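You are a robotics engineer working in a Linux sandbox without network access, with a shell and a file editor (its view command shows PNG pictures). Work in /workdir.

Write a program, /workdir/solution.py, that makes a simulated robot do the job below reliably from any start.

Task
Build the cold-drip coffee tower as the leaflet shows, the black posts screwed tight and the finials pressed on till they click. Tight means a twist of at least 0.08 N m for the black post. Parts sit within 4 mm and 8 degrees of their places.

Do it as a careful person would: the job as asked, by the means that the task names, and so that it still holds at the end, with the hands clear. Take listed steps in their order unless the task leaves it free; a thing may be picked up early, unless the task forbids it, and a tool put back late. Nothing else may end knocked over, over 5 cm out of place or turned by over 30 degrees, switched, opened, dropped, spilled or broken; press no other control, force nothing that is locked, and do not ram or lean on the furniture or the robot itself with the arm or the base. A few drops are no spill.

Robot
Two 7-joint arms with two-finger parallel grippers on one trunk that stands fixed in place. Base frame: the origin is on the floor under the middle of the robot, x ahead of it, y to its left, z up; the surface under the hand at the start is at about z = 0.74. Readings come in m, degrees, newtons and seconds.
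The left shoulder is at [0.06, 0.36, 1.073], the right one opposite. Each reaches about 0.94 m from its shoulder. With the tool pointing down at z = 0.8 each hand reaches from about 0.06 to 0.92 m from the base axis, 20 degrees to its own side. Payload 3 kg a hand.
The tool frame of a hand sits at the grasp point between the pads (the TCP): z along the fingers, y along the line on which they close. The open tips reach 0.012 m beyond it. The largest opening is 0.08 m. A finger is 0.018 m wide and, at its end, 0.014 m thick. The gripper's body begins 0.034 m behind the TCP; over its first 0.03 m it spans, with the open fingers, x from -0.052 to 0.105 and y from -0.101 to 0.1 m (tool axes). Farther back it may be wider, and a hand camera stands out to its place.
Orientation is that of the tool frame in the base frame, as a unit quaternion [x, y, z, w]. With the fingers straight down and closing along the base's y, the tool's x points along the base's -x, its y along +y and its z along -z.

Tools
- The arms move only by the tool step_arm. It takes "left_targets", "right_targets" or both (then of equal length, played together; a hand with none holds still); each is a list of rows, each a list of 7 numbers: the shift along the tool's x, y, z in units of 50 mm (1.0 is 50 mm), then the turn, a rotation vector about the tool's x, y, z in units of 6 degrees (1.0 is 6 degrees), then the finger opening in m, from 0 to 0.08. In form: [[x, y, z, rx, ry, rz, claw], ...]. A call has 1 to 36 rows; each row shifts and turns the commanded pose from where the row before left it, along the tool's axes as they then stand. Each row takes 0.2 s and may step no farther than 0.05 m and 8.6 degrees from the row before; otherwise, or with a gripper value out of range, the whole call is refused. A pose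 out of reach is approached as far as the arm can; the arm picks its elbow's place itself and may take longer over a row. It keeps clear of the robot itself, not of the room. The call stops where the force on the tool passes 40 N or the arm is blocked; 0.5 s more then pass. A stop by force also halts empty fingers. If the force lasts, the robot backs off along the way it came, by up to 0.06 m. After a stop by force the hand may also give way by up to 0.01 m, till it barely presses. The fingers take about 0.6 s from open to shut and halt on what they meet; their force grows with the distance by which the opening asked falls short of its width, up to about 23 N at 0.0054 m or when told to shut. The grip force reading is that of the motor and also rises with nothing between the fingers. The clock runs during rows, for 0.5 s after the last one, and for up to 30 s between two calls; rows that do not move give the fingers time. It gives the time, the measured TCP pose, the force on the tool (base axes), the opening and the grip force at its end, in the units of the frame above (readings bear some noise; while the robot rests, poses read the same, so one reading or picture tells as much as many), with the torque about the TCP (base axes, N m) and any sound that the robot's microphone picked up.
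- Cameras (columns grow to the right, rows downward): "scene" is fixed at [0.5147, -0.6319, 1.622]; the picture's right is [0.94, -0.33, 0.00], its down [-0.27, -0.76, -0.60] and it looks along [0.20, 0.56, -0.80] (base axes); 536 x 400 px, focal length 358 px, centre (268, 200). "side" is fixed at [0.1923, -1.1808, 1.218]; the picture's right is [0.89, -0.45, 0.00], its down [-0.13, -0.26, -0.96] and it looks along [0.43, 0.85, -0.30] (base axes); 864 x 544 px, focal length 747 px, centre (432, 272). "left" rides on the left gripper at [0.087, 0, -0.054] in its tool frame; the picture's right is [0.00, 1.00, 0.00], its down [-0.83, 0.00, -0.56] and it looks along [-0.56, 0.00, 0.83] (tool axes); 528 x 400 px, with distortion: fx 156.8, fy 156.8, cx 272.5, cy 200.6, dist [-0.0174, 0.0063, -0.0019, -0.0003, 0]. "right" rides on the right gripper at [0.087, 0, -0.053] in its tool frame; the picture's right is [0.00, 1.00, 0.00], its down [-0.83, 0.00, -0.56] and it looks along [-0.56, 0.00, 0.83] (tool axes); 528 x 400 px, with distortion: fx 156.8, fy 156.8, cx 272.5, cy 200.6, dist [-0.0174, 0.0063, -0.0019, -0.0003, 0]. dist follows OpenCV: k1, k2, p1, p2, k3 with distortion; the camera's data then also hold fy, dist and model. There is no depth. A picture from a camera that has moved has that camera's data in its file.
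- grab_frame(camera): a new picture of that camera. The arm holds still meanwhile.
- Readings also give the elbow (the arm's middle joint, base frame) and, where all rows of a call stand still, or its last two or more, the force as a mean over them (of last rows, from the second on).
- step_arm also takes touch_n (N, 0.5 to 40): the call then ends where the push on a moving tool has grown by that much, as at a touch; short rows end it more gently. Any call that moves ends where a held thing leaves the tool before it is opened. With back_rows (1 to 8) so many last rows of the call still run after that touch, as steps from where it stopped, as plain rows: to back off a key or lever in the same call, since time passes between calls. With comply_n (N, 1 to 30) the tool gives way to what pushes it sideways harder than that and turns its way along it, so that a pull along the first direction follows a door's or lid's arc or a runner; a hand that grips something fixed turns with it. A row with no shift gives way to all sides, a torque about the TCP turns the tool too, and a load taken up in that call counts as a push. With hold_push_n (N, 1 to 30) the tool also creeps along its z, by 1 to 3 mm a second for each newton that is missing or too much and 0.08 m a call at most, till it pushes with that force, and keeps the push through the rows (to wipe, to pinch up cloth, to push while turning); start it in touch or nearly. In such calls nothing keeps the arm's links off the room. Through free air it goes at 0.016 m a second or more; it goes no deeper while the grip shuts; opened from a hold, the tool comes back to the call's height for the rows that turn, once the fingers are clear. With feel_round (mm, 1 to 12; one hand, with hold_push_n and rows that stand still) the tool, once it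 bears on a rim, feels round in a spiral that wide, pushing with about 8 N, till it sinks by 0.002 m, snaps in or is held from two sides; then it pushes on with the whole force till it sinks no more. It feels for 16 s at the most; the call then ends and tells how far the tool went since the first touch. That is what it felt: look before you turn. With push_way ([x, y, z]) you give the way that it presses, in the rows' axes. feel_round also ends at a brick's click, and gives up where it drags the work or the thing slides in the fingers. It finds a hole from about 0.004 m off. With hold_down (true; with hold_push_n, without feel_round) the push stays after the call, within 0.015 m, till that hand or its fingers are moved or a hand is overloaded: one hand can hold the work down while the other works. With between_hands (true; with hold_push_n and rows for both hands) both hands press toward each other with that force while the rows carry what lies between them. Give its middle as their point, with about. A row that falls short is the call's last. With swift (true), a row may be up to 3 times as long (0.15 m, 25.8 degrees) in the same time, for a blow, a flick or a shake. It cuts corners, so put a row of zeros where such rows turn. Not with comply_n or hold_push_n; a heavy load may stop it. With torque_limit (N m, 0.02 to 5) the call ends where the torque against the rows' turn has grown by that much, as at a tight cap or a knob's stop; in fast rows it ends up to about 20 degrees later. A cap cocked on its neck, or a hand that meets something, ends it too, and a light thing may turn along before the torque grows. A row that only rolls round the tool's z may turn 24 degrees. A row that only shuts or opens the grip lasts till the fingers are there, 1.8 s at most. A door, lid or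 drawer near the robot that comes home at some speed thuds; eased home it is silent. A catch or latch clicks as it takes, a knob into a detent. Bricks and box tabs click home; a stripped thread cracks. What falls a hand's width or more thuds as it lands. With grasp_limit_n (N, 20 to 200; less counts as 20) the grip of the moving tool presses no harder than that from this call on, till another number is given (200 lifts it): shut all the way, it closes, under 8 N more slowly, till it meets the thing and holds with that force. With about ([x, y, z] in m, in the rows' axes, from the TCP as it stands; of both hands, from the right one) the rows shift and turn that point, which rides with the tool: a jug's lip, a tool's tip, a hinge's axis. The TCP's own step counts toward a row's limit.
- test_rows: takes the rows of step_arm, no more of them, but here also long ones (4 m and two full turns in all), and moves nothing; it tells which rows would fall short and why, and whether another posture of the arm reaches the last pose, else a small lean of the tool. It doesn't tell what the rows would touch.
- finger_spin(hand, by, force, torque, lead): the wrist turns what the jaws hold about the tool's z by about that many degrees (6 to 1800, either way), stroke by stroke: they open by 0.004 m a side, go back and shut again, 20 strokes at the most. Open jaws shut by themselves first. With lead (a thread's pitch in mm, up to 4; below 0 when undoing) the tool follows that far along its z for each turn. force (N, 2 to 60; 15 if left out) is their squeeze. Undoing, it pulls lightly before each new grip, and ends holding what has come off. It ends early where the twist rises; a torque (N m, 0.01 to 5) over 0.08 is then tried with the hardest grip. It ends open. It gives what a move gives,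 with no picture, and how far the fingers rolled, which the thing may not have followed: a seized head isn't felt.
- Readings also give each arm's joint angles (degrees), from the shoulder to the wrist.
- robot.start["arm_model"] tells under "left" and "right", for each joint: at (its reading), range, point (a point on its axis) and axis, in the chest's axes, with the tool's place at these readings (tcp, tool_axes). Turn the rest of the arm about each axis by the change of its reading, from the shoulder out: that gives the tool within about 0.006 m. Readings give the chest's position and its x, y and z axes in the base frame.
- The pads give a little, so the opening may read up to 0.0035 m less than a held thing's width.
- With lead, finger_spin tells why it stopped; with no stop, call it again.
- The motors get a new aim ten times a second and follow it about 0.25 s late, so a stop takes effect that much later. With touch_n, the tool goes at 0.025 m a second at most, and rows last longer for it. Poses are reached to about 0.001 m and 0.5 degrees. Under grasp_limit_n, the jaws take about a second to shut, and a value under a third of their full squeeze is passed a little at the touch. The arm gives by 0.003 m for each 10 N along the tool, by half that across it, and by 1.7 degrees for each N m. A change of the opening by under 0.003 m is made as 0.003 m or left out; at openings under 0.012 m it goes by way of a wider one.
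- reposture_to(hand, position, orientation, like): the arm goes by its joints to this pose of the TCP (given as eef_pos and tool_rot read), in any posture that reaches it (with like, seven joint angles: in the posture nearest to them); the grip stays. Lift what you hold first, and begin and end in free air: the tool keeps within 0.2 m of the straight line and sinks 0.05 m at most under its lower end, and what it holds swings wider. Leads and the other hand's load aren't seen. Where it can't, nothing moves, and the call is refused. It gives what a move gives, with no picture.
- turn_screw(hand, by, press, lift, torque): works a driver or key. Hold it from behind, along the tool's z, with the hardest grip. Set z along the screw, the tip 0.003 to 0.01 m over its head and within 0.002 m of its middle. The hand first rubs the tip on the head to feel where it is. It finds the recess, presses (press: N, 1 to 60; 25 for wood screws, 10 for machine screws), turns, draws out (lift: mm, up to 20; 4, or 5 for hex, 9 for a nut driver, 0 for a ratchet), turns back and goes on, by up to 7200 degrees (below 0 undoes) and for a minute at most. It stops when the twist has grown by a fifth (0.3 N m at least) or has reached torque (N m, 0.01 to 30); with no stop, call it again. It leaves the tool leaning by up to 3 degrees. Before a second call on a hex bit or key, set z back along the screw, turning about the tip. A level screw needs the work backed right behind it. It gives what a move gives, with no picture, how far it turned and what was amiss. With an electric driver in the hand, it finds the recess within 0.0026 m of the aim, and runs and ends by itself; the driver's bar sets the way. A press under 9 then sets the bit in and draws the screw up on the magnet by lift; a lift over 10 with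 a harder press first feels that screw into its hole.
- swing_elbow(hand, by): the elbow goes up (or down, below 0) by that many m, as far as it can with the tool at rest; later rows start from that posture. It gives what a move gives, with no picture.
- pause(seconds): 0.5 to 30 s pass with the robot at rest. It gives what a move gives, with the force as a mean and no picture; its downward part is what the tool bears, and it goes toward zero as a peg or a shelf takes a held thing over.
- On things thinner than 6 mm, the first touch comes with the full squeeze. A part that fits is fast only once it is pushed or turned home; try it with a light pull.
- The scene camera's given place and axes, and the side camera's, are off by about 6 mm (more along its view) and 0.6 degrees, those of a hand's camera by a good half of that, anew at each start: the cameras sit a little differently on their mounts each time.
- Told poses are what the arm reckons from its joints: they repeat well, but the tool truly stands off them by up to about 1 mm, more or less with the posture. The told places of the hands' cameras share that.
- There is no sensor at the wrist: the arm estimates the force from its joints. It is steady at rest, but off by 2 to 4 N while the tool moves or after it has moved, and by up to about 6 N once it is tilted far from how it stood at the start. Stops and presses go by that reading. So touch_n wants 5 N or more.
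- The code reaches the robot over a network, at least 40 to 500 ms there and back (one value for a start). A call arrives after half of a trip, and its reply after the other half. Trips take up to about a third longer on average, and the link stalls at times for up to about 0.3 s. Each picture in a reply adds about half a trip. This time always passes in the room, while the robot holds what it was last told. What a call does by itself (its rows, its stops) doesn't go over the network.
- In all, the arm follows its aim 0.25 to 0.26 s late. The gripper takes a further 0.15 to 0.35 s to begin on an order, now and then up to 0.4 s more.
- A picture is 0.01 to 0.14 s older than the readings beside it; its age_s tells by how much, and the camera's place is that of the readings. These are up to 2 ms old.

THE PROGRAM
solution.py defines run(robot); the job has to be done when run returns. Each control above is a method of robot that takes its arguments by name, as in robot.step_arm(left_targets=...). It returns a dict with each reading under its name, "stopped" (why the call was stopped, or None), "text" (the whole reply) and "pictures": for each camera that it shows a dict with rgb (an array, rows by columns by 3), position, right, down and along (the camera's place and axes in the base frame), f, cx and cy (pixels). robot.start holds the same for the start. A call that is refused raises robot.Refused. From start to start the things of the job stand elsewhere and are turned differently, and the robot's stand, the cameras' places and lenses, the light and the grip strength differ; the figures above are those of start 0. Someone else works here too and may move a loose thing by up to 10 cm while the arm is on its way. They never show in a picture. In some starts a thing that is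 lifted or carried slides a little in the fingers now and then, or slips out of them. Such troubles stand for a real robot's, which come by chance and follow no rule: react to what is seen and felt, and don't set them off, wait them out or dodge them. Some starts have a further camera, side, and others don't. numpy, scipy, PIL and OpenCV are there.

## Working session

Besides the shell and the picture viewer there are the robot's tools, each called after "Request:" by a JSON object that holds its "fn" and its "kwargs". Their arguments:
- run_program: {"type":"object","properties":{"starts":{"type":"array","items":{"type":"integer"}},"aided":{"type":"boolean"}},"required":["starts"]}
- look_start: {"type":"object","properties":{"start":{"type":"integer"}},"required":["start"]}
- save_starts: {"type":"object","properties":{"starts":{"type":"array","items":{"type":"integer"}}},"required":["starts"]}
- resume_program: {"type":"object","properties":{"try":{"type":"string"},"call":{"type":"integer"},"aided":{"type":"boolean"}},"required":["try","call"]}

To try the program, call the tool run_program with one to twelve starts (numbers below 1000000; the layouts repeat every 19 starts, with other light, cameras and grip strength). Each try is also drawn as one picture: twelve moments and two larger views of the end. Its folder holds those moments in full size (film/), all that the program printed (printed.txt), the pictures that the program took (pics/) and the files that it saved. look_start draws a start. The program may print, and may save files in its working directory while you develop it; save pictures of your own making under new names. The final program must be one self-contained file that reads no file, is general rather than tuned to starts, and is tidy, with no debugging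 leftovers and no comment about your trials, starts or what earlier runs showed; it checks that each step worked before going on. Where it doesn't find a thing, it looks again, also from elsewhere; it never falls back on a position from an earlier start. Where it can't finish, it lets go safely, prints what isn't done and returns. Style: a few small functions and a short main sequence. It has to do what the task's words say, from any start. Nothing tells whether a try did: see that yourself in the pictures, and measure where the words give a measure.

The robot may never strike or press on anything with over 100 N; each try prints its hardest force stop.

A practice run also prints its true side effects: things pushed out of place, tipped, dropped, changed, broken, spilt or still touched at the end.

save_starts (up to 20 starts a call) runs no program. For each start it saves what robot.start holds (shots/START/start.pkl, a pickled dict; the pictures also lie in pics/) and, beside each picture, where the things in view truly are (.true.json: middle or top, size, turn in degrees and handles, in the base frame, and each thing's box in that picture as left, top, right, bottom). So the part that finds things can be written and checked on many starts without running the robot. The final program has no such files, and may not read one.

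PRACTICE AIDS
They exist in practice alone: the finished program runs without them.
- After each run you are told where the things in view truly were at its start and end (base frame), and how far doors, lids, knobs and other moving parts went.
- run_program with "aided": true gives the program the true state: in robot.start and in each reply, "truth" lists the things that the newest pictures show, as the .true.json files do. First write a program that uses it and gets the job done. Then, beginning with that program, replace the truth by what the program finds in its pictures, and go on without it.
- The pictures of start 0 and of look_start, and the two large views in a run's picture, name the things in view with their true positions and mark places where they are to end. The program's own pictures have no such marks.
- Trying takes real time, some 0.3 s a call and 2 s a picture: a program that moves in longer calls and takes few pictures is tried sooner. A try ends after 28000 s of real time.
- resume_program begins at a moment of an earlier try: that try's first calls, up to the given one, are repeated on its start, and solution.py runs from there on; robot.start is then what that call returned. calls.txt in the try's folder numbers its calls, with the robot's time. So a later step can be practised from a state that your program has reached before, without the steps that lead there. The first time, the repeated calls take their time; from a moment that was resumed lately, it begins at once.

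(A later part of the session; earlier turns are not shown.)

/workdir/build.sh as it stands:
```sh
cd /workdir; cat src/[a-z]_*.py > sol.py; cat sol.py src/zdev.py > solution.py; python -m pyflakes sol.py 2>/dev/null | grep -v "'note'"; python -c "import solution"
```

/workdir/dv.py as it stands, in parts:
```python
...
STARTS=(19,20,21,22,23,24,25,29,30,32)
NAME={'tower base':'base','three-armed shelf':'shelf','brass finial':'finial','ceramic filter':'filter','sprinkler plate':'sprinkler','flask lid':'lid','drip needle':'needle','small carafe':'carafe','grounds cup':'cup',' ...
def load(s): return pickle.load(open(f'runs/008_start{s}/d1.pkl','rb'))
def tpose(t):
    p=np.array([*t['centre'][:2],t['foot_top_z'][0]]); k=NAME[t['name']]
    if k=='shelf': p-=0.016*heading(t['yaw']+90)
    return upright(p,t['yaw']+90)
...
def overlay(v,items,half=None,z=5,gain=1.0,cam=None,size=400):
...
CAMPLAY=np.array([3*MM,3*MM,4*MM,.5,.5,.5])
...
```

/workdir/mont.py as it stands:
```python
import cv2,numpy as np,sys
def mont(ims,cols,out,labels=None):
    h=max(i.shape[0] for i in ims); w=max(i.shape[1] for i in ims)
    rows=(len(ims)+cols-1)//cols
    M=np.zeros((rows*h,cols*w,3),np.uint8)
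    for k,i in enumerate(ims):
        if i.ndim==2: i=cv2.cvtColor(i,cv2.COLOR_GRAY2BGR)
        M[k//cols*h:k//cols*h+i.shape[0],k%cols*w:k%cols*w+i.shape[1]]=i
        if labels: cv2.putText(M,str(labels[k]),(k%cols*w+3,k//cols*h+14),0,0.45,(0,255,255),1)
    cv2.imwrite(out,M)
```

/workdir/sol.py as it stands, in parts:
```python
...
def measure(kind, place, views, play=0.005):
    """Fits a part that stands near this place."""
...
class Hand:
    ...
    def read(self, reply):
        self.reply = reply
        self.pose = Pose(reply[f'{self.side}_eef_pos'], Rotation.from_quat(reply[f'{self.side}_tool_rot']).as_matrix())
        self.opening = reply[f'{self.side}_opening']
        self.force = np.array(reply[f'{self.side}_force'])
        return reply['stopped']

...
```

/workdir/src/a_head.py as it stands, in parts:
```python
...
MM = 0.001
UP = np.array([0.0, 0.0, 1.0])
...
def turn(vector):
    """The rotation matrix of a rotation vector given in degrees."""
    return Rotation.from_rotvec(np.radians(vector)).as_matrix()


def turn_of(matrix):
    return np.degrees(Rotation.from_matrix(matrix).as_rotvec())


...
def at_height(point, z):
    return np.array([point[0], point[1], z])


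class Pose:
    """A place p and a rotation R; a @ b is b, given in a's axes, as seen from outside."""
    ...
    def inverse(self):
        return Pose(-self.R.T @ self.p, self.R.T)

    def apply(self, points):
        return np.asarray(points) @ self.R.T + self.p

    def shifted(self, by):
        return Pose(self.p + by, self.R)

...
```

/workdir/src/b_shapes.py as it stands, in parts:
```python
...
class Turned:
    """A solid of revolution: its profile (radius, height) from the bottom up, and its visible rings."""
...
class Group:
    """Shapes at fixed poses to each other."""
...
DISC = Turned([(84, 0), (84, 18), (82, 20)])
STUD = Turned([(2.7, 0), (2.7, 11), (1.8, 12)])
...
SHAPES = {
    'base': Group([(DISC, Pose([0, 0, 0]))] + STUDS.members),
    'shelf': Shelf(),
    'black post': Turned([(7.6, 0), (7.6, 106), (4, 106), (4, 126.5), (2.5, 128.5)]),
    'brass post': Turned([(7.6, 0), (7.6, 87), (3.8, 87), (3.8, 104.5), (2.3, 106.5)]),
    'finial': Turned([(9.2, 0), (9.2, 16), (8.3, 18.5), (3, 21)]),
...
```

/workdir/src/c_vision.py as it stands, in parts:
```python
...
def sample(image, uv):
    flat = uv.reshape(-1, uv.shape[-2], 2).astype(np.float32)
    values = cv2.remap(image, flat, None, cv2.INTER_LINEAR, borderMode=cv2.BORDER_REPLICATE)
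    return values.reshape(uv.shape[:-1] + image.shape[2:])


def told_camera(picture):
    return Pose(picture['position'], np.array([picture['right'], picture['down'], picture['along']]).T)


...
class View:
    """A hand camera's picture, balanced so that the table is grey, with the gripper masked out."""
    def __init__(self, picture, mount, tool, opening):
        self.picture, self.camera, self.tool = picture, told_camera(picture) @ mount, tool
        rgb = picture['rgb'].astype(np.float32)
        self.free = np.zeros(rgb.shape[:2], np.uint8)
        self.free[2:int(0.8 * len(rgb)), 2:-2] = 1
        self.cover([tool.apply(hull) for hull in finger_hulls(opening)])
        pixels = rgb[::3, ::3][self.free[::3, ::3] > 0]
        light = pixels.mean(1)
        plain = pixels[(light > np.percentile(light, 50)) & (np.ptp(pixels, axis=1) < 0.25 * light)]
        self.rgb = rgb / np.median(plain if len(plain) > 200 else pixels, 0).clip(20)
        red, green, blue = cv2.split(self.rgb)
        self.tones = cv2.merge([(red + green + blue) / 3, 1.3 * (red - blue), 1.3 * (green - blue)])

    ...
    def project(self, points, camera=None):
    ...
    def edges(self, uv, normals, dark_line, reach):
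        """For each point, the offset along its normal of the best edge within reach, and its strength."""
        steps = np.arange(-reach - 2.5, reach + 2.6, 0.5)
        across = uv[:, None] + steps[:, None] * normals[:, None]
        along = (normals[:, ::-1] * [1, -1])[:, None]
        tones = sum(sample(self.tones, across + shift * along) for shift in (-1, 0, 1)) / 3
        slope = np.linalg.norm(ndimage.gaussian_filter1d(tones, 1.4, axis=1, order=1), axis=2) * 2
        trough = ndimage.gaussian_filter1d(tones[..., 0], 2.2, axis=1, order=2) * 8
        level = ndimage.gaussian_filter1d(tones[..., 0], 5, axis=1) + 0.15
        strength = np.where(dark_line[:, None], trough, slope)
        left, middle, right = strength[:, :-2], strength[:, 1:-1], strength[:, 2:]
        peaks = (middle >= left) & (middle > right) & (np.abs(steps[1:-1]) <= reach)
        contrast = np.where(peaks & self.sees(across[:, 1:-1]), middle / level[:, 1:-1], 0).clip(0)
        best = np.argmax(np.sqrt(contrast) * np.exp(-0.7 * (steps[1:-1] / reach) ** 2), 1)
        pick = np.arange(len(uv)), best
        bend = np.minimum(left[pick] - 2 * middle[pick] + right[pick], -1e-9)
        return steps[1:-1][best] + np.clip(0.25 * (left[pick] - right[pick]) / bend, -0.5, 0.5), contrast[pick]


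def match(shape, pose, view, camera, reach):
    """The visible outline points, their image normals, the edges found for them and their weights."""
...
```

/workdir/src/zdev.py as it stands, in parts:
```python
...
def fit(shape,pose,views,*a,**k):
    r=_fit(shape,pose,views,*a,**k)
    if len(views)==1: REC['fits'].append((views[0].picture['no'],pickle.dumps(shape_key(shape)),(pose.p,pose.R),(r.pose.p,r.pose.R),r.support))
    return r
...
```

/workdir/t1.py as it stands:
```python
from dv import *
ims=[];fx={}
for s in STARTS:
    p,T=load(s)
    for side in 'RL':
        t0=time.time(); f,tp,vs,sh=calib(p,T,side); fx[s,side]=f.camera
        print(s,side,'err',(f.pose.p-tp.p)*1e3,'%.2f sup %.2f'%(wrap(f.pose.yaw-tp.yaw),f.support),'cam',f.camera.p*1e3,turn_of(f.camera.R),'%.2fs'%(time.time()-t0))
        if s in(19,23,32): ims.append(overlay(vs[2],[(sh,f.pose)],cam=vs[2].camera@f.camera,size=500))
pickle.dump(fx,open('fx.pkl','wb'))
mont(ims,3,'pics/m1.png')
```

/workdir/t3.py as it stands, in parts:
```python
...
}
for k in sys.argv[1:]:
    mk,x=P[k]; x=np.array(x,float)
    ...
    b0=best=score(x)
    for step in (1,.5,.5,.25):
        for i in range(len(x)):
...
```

```bash
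cd /workdir && python - <<'E'
s=open('src/b_shapes.py').read()
i=s.index("    'black post': Turned")
s=s[:i]+"""    'black post': Turned([(7.6, 0), (7.6, 104), (4, 104), (4, 126), (2.5, 128)]),
    'brass post': Turned([(7.6, 0), (7.6, 86), (3.8, 86), (3.8, 104), (2.3, 106)]),
    'finial': Turned([(9.2, 0), (9.2, 16), (8.3, 18.5), (3, 21)]),
    'filter': Turned([(19.8, 0), (19.8, 7), (2.4, 7), (2.4, 38), (6, 38), (6, 49)]),
    'sprinkler': Turned([(24, 0), (24, 6), (28.5, 6), (28.5, 15)], rings=[(23.5, 15)]),
    'lid': Turned([(21, 0), (21, 6), (28, 6), (28, 16)], rings=[(4.5, 15)]),
    'needle': Turned([(1.5, 0), (3.9, 5), (3.9, 107), (8.8, 107), (8.8, 123)]),
    'carafe': Turned([(38, 0), (38, 54), (24, 70), (24, 88)], rings=[(22.8, 88), (37.2, 53)], glass=True),
    'cup': Turned([(24.2, 0), (24.2, 14), (29, 14), (29, 60)], rings=[(27.8, 60)], glass=True),
    'flask': Turned([(24.2, 0), (24.2, 14), (36, 14), (36, 71), (26, 80), (26, 96)],
                    rings=[(25, 96), (35, 70.5)], glass=True),
}
"""
open('src/b_shapes.py','w').write(s)
E
sh build.sh
cat >> dv.py <<'E'
ALL=dict(SHAPES,DISC=DISC,STUD=STUD)
def unkey(k): return Group([(unkey(s),Pose(*p)) for s,p in k]) if isinstance(k,list) else ALL[k]
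class Rec:
    def __init__(s,run):
        import glob
        s.R=pickle.load(open(glob.glob(f'runs/{run}*/rec.pkl')[-1],'rb')); s.pics=s.R['pics']
        s.fits=[(n,pickle.loads(k),Pose(*a),Pose(*b),sup) for n,k,a,b,sup in s.R['fits']]
    def pic(s,n): return dict(s.pics[n],rgb=cv2.imdecode(s.pics[n]['rgb'],1))
    def view(s,n,mount=None):
        c=s.pic(n); return View(c,mount or Pose(*c['mount']),Pose(*c['tool']),c['open'])
    def show(s,n,i=0,**kw):
        f=[f for f in s.fits if f[0]==n][i]; return overlay(s.view(n),[(unkey(f[1]),f[3])],**kw)
E
cat > t5.py <<'E'
from dv import *
r=Rec('009_start15'); ns=[21,30,33,36,39,42,45,57,60,66,69,72]
mont([r.show(n,size=400) for n in ns],4,'pics/m1.png',ns)
E
python t5.py
```

```text
(no output)
```

View /workdir/pics/m1.png

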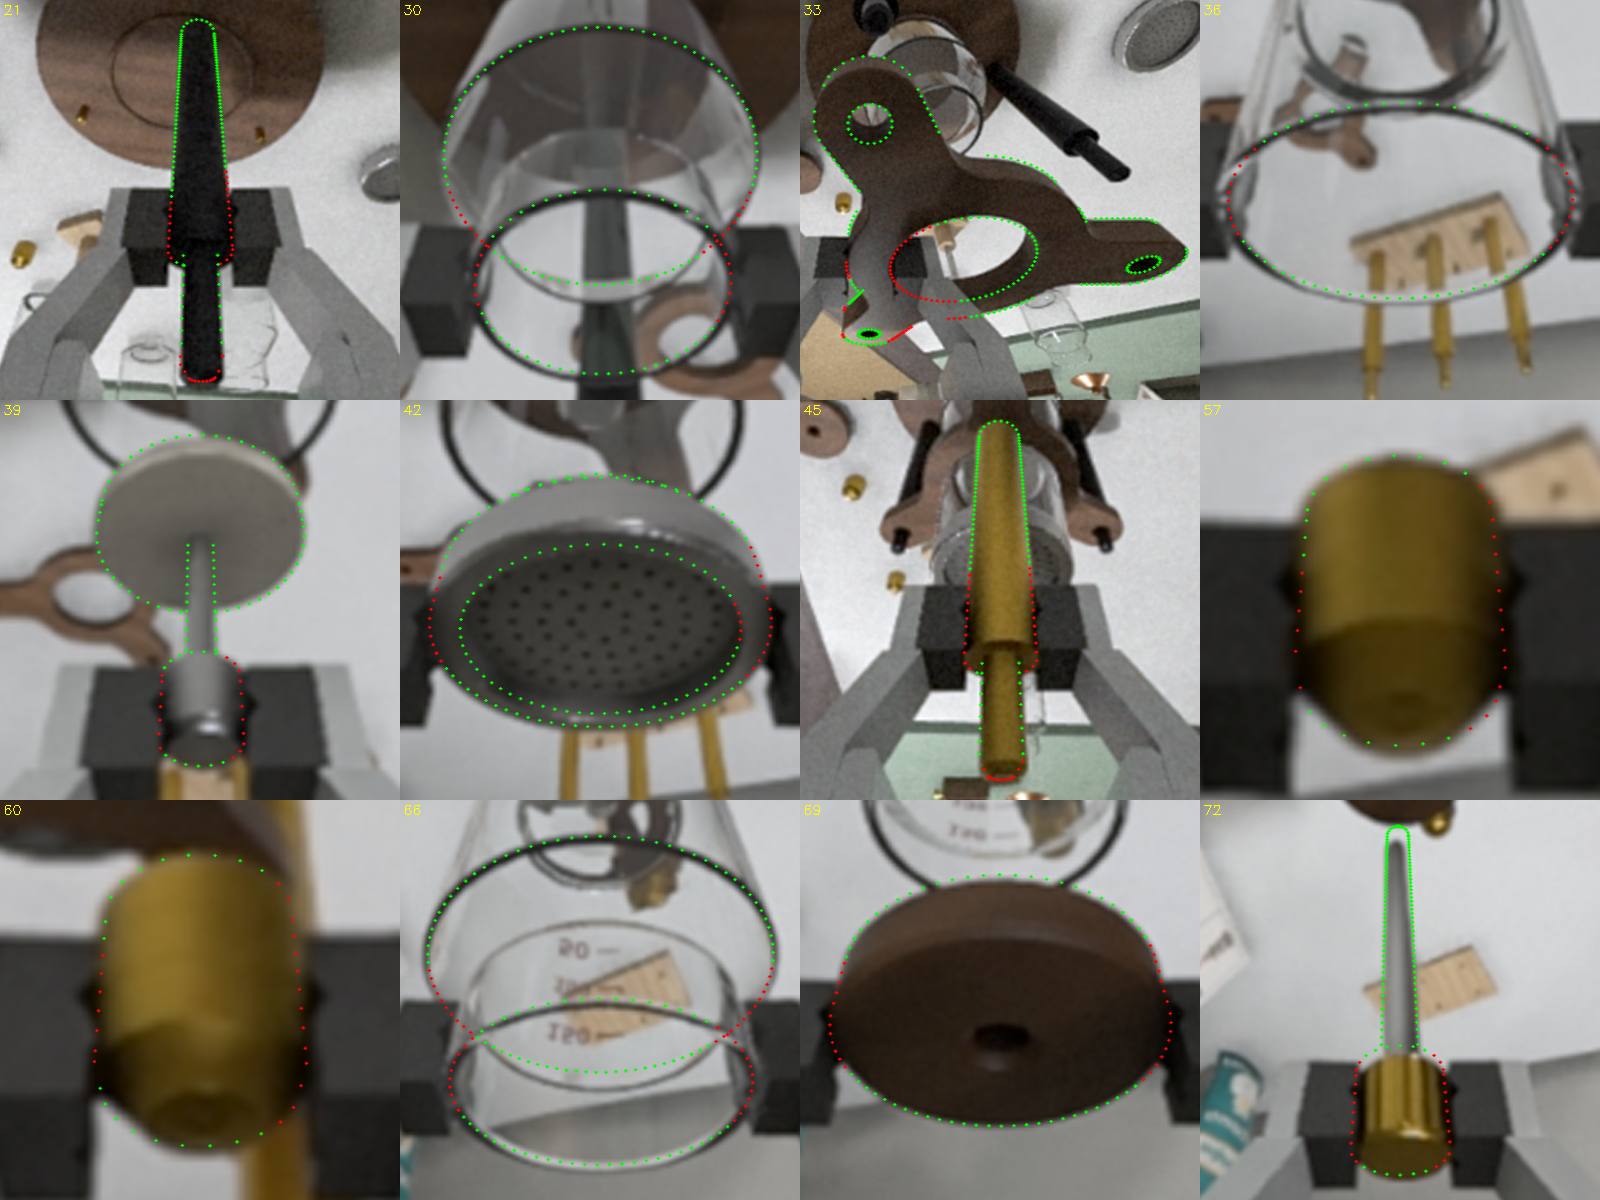

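```bash
cd /workdir && cat > t5.py <<'E'
from dv import *
r=Rec('009_start15')
for n in [21,24,27,33,45,48,51,54,30,36,39,42,57,60,63,66,69,72]:
    f=[f for f in r.fits if f[0]==n][0]; v=r.view(n); g=unkey(f[1])
    a=fit(g,f[2],[v],[.003,.002,.003,.3,1,2*(f[1][0][0]=='shelf')]); d=f[2].inverse()@a.pose
    t=[f for f in r.fits if f[0]==n-1][0]; b=fit(unkey(t[1]),t[3],[r.view(n-1)],[.003,.003,.003,0,0,0]); e=(b.pose.p-t[3].p)@f[2].R
    print(n,r.pics[n]['side'],f[1][0][0].ljust(11),d.p*1e3,turn_of(d.R),'%.2f'%a.support,'| take z free %.1f'%(e[2]*1e3),'%.2f'%b.support)
for n in range(22,74):
    fs=[f for f in r.fits if f[0]==n]
    if isinstance(fs[-1][1],list) and len(fs)==1:
        f=fs[0]; k=f[1]; 
        dz={'shelf':-.002,'cup':-.002,'filter':-.002,'sprinkler':-.001,'brass post':-.002,'finial':-.002,'flask':-.007,'lid':-.006,'needle':-.004}
        g=Group([(ALL[s],Pose(*p).shifted(UP*(dz.get(s,0)-.001*(s=='shelf' and p[0][2]>.2)))) for s,p in k])
        a=fit(g,f[3],[r.view(n)],[.003,.003,.003,0,0,2]); print(n,r.pics[n]['side'],k[-1][0],(a.pose.p-f[3].p)*1e3,'%.2f'%a.support)
E
python t5.py
```

```text
21 left black post  [0.34 1.28 1.06] [-0.24  0.13 -0.  ] 0.87 | take z free 0.6 0.94
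24 left black post  [-0.05  1.26  1.79] [-0.74 -0.24  0.  ] 0.93 | take z free 0.4 0.93
27 left black post  [0.08 0.36 1.18] [ 0.43 -0.07  0.  ] 0.94 | take z free -0.5 0.75
33 left shelf       [-0.52  0.73  0.32] [ 0.04 -0.25 -0.41] 0.71 | take z free -0.2 0.81
45 left brass post  [-1.52  1.2   0.34] [-0.23  0.32 -0.  ] 0.66 | take z free 1.2 0.78
48 left brass post  [-1.74 -0.25  1.2 ] [-0.05  0.2  -0.  ] 0.85 | take z free 1.3 0.81
51 left brass post  [0.75 0.95 0.28] [-0.26  0.18  0.  ] 0.82 | take z free 0.5 0.89
54 left shelf       [-0.48  0.33  0.11] [ 0.16 -0.43  1.34] 0.69 | take z free 0.1 0.79
30 right carafe      [1.74 1.42 2.51] [ 0.01  0.3  -0.  ] 0.71 | take z free 1.9 0.70
36 right cup         [0.58 1.15 1.61] [ 0.   -0.52 -0.  ] 0.86 | take z free 1.6 0.81
39 right filter      [1.07 0.05 0.82] [-0.06  0.37 -0.  ] 0.68 | take z free -1.1 0.72
42 right sprinkler   [1.24 1.36 2.4 ] [0.03 0.17 0.  ] 0.71 | take z free 2.1 0.83
57 right finial      [1.55 1.24 1.96] [ 0.   -0.03 -0.  ] 0.67 | take z free -0.9 0.83
60 right finial      [-0.49  2.21  0.2 ] [ 0.   -0.02  0.  ] 0.65 | take z free -0.6 0.88
63 right finial      [ 1.74 -1.17  1.85] [-0.   -0.02  0.  ] 0.72 | take z free -0.7 0.88
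66 right flask       [0.4  0.92 2.64] [ 0.03 -0.31 -0.  ] 0.71 | take z free 1.3 0.84
69 right lid         [2.83 1.48 0.42] [-0.01  0.19 -0.  ] 0.90 | take z free -0.6 0.92
72 right needle      [-1.47  0.88  2.02] [-0.25  0.73  0.  ] 0.68 | take z free -2.0 0.72
22 left black post [-0.06  0.04 -0.45] 0.85
25 left black post [0.15 0.22 0.88] 0.73
28 left black post [-0.16  0.03 -0.19] 0.78
31 right carafe [-0.   -0.06  1.63] 0.68
34 left shelf [-0.04 -0.26  0.4 ] 0.77
37 right cup [-0.12  0.19  0.72] 0.67
40 right filter [-0.05  0.2   0.99] 0.65
43 right sprinkler [0.09 0.28 1.33] 0.71
46 left brass post [-0.06 -1.12 -0.46] 0.73
49 left brass post [-0.16  0.    0.25] 0.69
52 left brass post [ 0.09 -0.15  0.65] 0.73
55 left shelf [-0.11 -0.69  0.47] 0.70
58 right finial [0.42 0.16 1.31] 0.63
61 right finial [0.41 0.4  0.83] 0.72
64 right finial [-0.4   0.25  1.99] 0.71
67 right flask [0.24 0.4  1.57] 0.60
70 right lid [ 0.05  0.42 -0.48] 0.68
73 right needle [0.19 0.51 1.07] 0.60
```

```bash
cd /workdir && cat > t5.py <<'E'
from dv import *
def gam(v,g):
    r,gr,b=cv2.split(v.rgb**g); v.tones=cv2.merge([(r+gr+b)/3,1.3*(r-b),1.3*(gr-b)]); return v
def bias(shape,pose,vs):
    out=[]
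    for v in vs:
        pts,nrm,found,w=match(shape,pose,v,v.camera,2)
        uv=v.project(pose.apply(pts)); off=np.sum((found-uv)*nrm,1)
        sg=np.sign(sample(v.tones,uv+2*nrm)[:,0]-sample(v.tones,uv-2*nrm)[:,0])
        out+=list((off*sg)[w>.8])
    return np.median(out)
fx=pickle.load(open('fx.pkl','rb'))
for s in STARTS:
    p,T=load(s); line='%d'%s
    for g in (1,1.6,2.2):
        line+=' | g%.1f'%g
        for side in 'RL':
            vs=[gam(view(c),g) for k,c in p.items() if k[:2]=='c'+side]
            t=[t for t in T if t['name']=='tower base'][0] if side=='R' else sorted([t for t in T if t['name']=='three-armed shelf'],key=lambda t:t['centre'][0])[0]
            sh=SHAPES[NAME[t['name']]]
            f=fit(sh,tpose(t),vs,[5*MM,5*MM,.3*MM,0,0,3],(8,6,4,3,2,2,2),CAMPLAY)
            for v in vs: v.camera=v.camera@f.camera
            dz=(told_camera(p['cR0']).R@f.camera.p)[2]*1e3
            line+='  dz %5.1f b %5.2f s %.2f'%(dz,bias(sh,f.pose,vs),f.support)
    print(line)
E
python t5.py
```

```text
19 | g1.0  dz  -0.0 b -0.05 s 0.86  dz  -3.3 b -0.04 s 0.84 | g1.6  dz  -0.5 b -0.03 s 0.84  dz  -3.6 b  0.02 s 0.85 | g2.2  dz  -0.7 b -0.01 s 0.80  dz  -3.8 b  0.08 s 0.81
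20 | g1.0  dz   0.8 b -0.04 s 0.84  dz   2.1 b -0.02 s 0.84 | g1.6  dz   0.1 b -0.02 s 0.82  dz   1.8 b  0.03 s 0.85 | g2.2  dz  -0.3 b  0.00 s 0.77  dz   1.5 b  0.08 s 0.79
21 | g1.0  dz   0.6 b -0.03 s 0.87  dz   2.0 b -0.04 s 0.75 | g1.6  dz   0.4 b -0.00 s 0.85  dz   0.8 b  0.04 s 0.75 | g2.2  dz   0.2 b  0.02 s 0.77  dz   0.0 b  0.10 s 0.66
22 | g1.0  dz   2.1 b -0.10 s 0.80  dz   4.8 b -0.07 s 0.78 | g1.6  dz   1.1 b -0.04 s 0.79  dz   3.8 b  0.01 s 0.79 | g2.2  dz   0.4 b -0.00 s 0.72  dz   3.2 b  0.08 s 0.65
23 | g1.0  dz   6.4 b -0.04 s 0.79  dz  -0.1 b -0.03 s 0.86 | g1.6  dz   5.2 b -0.02 s 0.79  dz  -0.4 b  0.02 s 0.87 | g2.2  dz   4.5 b  0.01 s 0.74  dz  -0.6 b  0.07 s 0.80
24 | g1.0  dz  -1.4 b -0.05 s 0.87  dz   4.8 b -0.00 s 0.83 | g1.6  dz  -1.8 b -0.03 s 0.84  dz   4.2 b  0.05 s 0.83 | g2.2  dz  -2.1 b -0.01 s 0.79  dz   3.9 b  0.12 s 0.77
25 | g1.0  dz   2.7 b -0.09 s 0.79  dz  -4.9 b -0.05 s 0.80 | g1.6  dz   1.6 b -0.05 s 0.78  dz  -5.5 b  0.03 s 0.81 | g2.2  dz   0.9 b -0.01 s 0.72  dz  -5.8 b  0.09 s 0.75
29 | g1.0  dz   5.4 b -0.05 s 0.86  dz   1.0 b -0.05 s 0.84 | g1.6  dz   4.9 b -0.02 s 0.84  dz   0.4 b  0.04 s 0.84 | g2.2  dz   4.6 b -0.00 s 0.74  dz  -0.1 b  0.11 s 0.73
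30 | g1.0  dz   1.6 b -0.05 s 0.84  dz  -1.3 b -0.02 s 0.80 | g1.6  dz   0.9 b -0.01 s 0.82  dz  -1.9 b  0.02 s 0.80 | g2.2  dz   0.4 b  0.01 s 0.78  dz  -2.2 b  0.07 s 0.73
32 | g1.0  dz -10.2 b -0.04 s 0.85  dz   0.4 b  0.02 s 0.87 | g1.6  dz -10.8 b -0.02 s 0.84  dz   0.0 b  0.08 s 0.86 | g2.2  dz -11.1 b  0.00 s 0.77  dz  -0.0 b  0.12 s 0.72
```

```bash
cd /workdir && python - <<'E'
s=open('src/c_vision.py').read()
s=s.replace("cv2.split(self.rgb)","cv2.split(self.rgb ** 2)")
s=s.replace("""        level = ndimage.gaussian_filter1d(tones[..., 0], 5, axis=1) + 0.15
""","""        level = np.sqrt(ndimage.gaussian_filter1d(tones[..., 0], 5, axis=1) + 0.003)
        level *= 2 * (level + 0.12)
""")
open('src/c_vision.py','w').write(s)
E
sh build.sh; cat > t5.py <<'E'
from dv import *
r=Rec('009_start15'); I=Pose([0,0,0]); M={}
for side,ns,kind,p in (('right',range(6,11),'base',[.601,-.105,.74]),('left',range(15,20),'shelf',None)):
    vs=[r.view(n,I) for n in ns]
    p=np.array(p) if p else at_height(vs[0].tool.p,.74)
    q=measure(kind,p,vs,.01).pose
    f=fit(SHAPES[kind],q,vs,[5*MM,5*MM,.3*MM,0,0,3],(8,6,4,3,2,2,2),CAMPLAY); M[side]=f.camera
    print(side,f.support,f.camera.p*1e3,turn_of(f.camera.R),Pose(*r.pics[30 if side=='right' else 21]['mount']).p*1e3)
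V=lambda n:r.view(n,M[r.pics[n]['side']])
for n in [21,24,27,33,45,48,51,54,30,36,39,42,57,60,63,66,69,72]:
    f=[f for f in r.fits if f[0]==n][0]; v=V(n); g=unkey(f[1])
    t=[f for f in r.fits if f[0]==n-1][0]; b=fit(unkey(t[1]),t[3],[V(n-1)],[.003,.003,.003,0,0,0]); e=(b.pose.p-t[3].p)@f[2].R
    b0=fit(unkey(t[1]),t[3],[V(n-1)],[.003,.003,0,0,0,0]); e0=(b0.pose.p-t[3].p)@Pose(*r.pics[n-1]['tool']).R*[-1,1,0]
    a=fit(g,f[2],[v],[.003,.002,.003,.3,1,2*(f[1][0][0]=='shelf')]); d=f[2].inverse()@a.pose
    a0=fit(g,f[2],[v],[.003,.002,.0003,.3,1,2*(f[1][0][0]=='shelf')]); d0=f[2].inverse()@a0.pose
    print(n,r.pics[n]['side'],f[1][0][0].ljust(11),(d.p-e0)*1e3,(d0.p-e0)*1e3,'%.2f %.2f'%(a.support,a0.support),'| take z free %.1f'%(e[2]*1e3),'%.2f'%b.support)
out={'left':[],'right':[]}
for n in range(22,74):
    fs=[f for f in r.fits if f[0]==n]
    if isinstance(fs[-1][1],list) and len(fs)==1:
        f=fs[0]; k=f[1]; 
        dz={'shelf':-.002,'cup':-.002,'filter':-.002,'sprinkler':-.001,'brass post':-.002,'finial':-.002,'flask':-.007,'lid':-.006,'needle':-.004}
        g=Group([(ALL[s],Pose(*p).shifted(UP*(dz.get(s,0)-.001*(s=='shelf' and p[0][2]>.2)))) for s,p in k])
        a=fit(g,f[3],[V(n)],[.003,.003,.003,0,0,2]); out[r.pics[n]['side']].append(((a.pose.p-f[3].p)[2]*1e3,a.support))
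for k in out: print(k,np.array(out[k]).T)
E
python t5.py
```

```text
right 0.8410441760967425 [-0.22 -0.38  1.87] [-0.04  0.14  0.11] [-0.4  -0.01  0.96]
left 0.8360386263500711 [ 0.33 -0.69  5.53] [-0.32  0.12  0.09] [ 0.03 -0.74  4.54]
21 left black post  [-1.8   1.35  1.61] [-1.83  1.36  0.  ] 0.86 0.83 | take z free 1.7 0.92
24 left black post  [-1.05  1.33  1.82] [-0.73  1.3   0.01] 0.82 0.75 | take z free 2.1 0.86
27 left black post  [-1.79  0.25  1.49] [-1.43  0.26  0.03] 0.91 0.87 | take z free -0.0 0.83
33 left shelf       [ 0.62  1.19 -0.4 ] [ 0.51  1.19 -0.18] 0.73 0.73 | take z free -0.9 0.81
45 left brass post  [-2.56  1.35  0.83] [-1.98  1.3   0.01] 0.77 0.75 | take z free 2.5 0.77
48 left brass post  [-3.04  0.1   1.31] [-2.51  0.07  0.01] 0.71 0.68 | take z free 2.2 0.84
51 left brass post  [ 0.75  0.8  -1.31] [0.23 0.94 0.01] 0.69 0.72 | take z free 1.9 0.81
54 left shelf       [ 0.33  0.61 -0.61] [ 0.13  0.66 -0.23] 0.75 0.73 | take z free -0.6 0.79
30 right carafe      [1.78 1.4  1.64] [2.59 1.5  0.2 ] 0.72 0.56 | take z free 1.0 0.72
36 right cup         [0.33 1.21 0.77] [1.45 1.12 0.07] 0.84 0.86 | take z free 0.6 0.81
39 right filter      [ 1.49 -0.07  0.17] [ 1.65 -0.07  0.02] 0.65 0.65 | take z free -1.3 0.70
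42 right sprinkler   [0.81 1.3  1.8 ] [2.65 1.15 0.26] 0.70 0.56 | take z free 1.2 0.80
57 right finial      [1.8  2.33 1.25] [3.11 2.25 0.03] 0.71 0.61 | take z free 0.2 0.77
60 right finial      [-0.15  2.29 -0.05] [-0.31  2.11 -0.02] 0.63 0.61 | take z free 0.4 0.83
63 right finial      [ 2.7  -0.9   0.64] [ 3.68 -0.86  0.04] 0.58 0.61 | take z free 0.3 0.79
66 right flask       [0.37 0.93 1.69] [1.28 0.93 0.34] 0.71 0.53 | take z free 0.5 0.84
69 right lid         [2.53 1.5  0.08] [2.59 1.49 0.02] 0.90 0.90 | take z free -0.7 0.91
72 right needle      [-0.55  0.91  1.05] [1.08 0.89 0.1 ] 0.72 0.73 | take z free -1.3 0.73
left [[-1.23 -0.12 -0.62 -0.32 -0.29  0.04  0.14 -0.19]
 [ 0.82  0.68  0.8   0.74  0.71  0.69  0.7   0.7 ]]
right [[-0.05  0.25  0.32  0.81  0.73  0.6   1.68  0.93 -0.73  1.82]
 [ 0.69  0.65  0.61  0.7   0.64  0.72  0.75  0.59  0.64  0.6 ]]
```

```bash
cd /workdir && cat > t5.py <<'E'
from dv import *
r=Rec('009_start15'); I=Pose([0,0,0]); m=Pose(np.array([-0.22,-0.38,2.4])*MM,turn([-0.04,0.14,0.11]))
from rect import rect
ims=[]
for n in (57,60,63):
    v=r.view(n,m); f=[f for f in r.fits if f[0]==n][0]; g=unkey(f[1])
    q=f[3]@g.members[0][1]
    ims.append(overlay(v,[(SHAPES['finial'],q)],size=500,half=30)); 
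    v.free[:]=0
for n in (56,59,62):
    v=r.view(n,m); f=[f for f in r.fits if f[0]==n][0]
    ims.append(overlay(v,[(SHAPES['finial'],f[3])],size=500,half=22))
mont(ims,3,'pics/m1.png')
E
python t5.py
```

```text
(no output)
```

View /workdir/pics/m1.png

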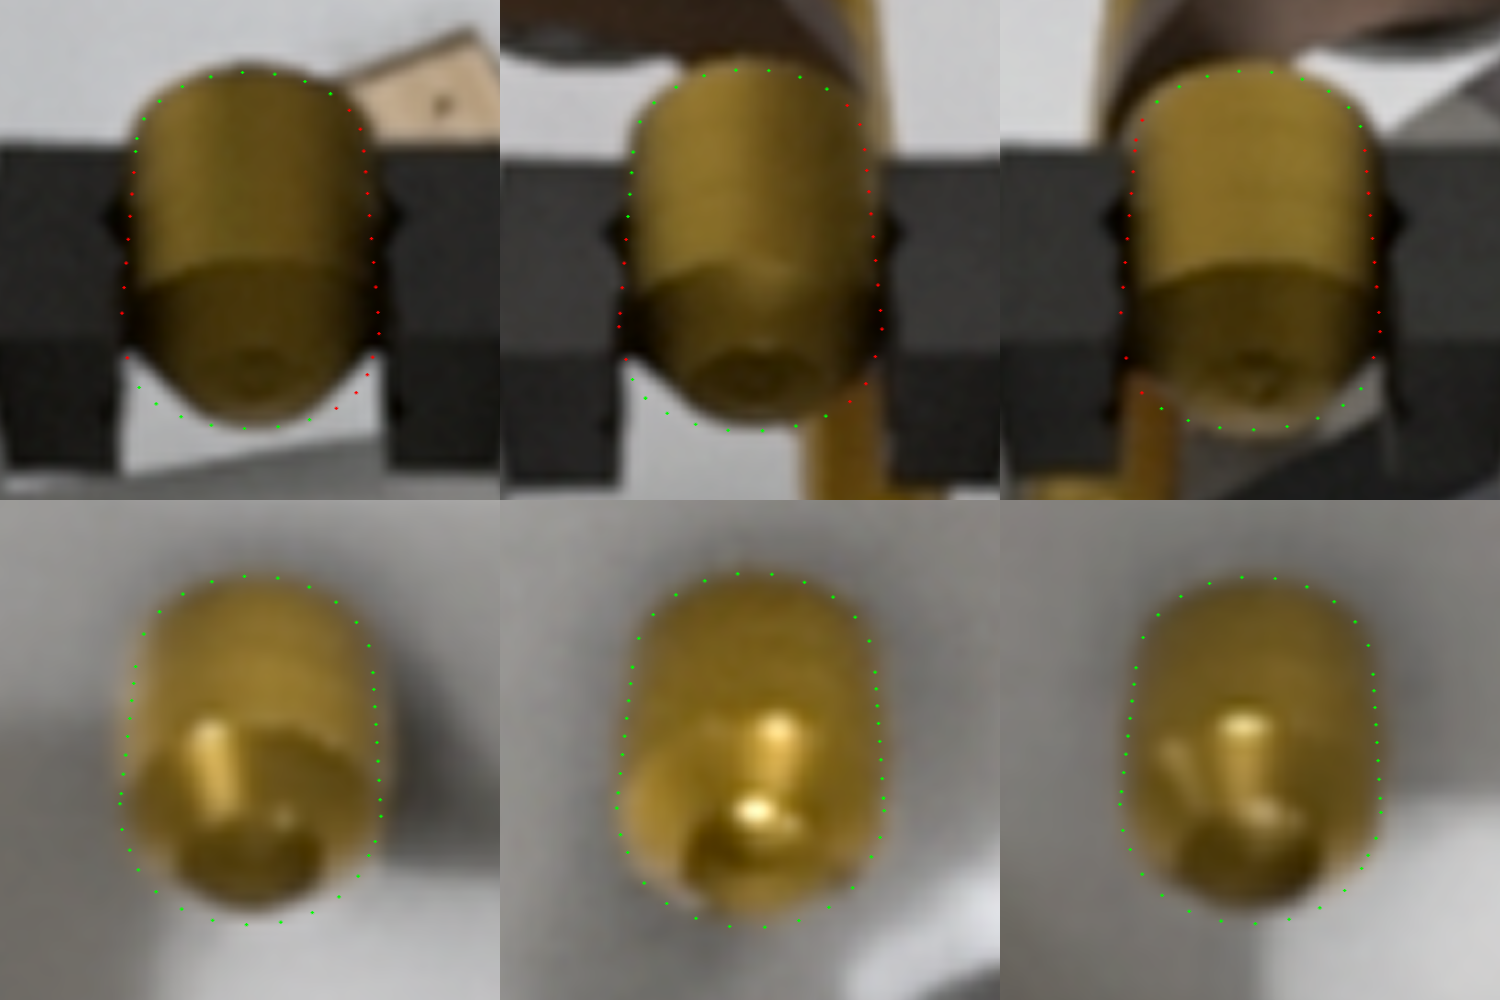

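```bash
cd /workdir && sed -i "s/    'finial': Turned.*/    'finial': Turned([(9.8, 0), (9.8, 13), (5.3, 20), (2, 21)]),/" src/b_shapes.py && sh build.sh && python t1.py > /dev/null && python - <<'E'
s=open('t3.py').read()
a=s.index("P={"); b=s.index("for k in sys.argv[1:]")
s=s[:a]+'''P={
'black post':(lambda r,rp,c:Turned([(r,0),(r,104),(rp,104),(rp,128-c),(rp-c,128)]),[7.8,4,1.5]),
'brass post':(lambda r,rp,c:Turned([(r,0),(r,86),(rp,86),(rp,106-c),(rp-c,106)]),[7.8,4,1.5]),
'finial':(lambda r,h,r2,h2:Turned([(r,0),(r,h),(r2,h2),(2,21.01)]),[9.8,13,5.3,19.9]),
'filter':(lambda r,h,a,b:Turned([(r,0),(r,h),(2.4,h),(2.4,b),(a,b),(a,49)]),[20,5,6,37]),
'sprinkler':(lambda a,c,e,f:Turned([(a,0),(a,6),(c,6),(c,15)],rings=[(e,f)]),[25,29,24,15]),
'lid':(lambda a,c,d,e,f:Turned([(a,0),(a,6),(c,6),(c,d),(c-16+d,16.01)],rings=[(e,f)]),[22,28,15,4.5,15]),
'needle':(lambda a,b,c:Turned([(1.5,0),(a,5),(a,b),(c,b),(c,123)]),[3.7,107,9]),
'carafe':(lambda a,b,c,d:Turned([(38,0),(38,51),(24,70),(24,88)],rings=[(a,b),(c,d)],glass=True),[23,88,37,53]),
'cup':(lambda a,b:Turned([(24.2,0),(24.2,14),(29,14),(29,60)],rings=[(a,b)],glass=True),[28,60]),
'flask':(lambda a,b,c,d:Turned([(36,0),(36,68),(26,80),(26,96)],rings=[(a,b),(c,d)],glass=True),[25,96,35,70]),
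}
'''+s[b:].replace("(1,.5,.5,.25)","(.5,.5,.25,.25)")
open('t3.py','w').write(s)
E
(for k in 'black post' 'brass post' finial filter cup; do python t3.py "$k"; done & for k in sprinkler lid needle carafe flask; do python t3.py $k; done; wait)
```

```text
black post [7.8  4.25 1.25] 0.759 -> 0.769
sprinkler [24.   28.5  23.75 15.5 ] 0.577 -> 0.618
brass post [7.8 4.  1. ] 0.703 -> 0.709
lid [19.75 28.   15.    4.5  15.  ] 0.779 -> 0.786
finial [ 9.55 16.75  5.05 19.9 ] 0.630 -> 0.756
needle [  3.95 108.     9.  ] 0.521 -> 0.540
filter [20.   6.5  6.  37.5] 0.591 -> 0.618
carafe [22.75 89.   37.25 53.75] 0.441 -> 0.492
cup [27.75 60.75] 0.785 -> 0.814
flask [24.75 96.75 35.   71.25] 0.682 -> 0.723
```

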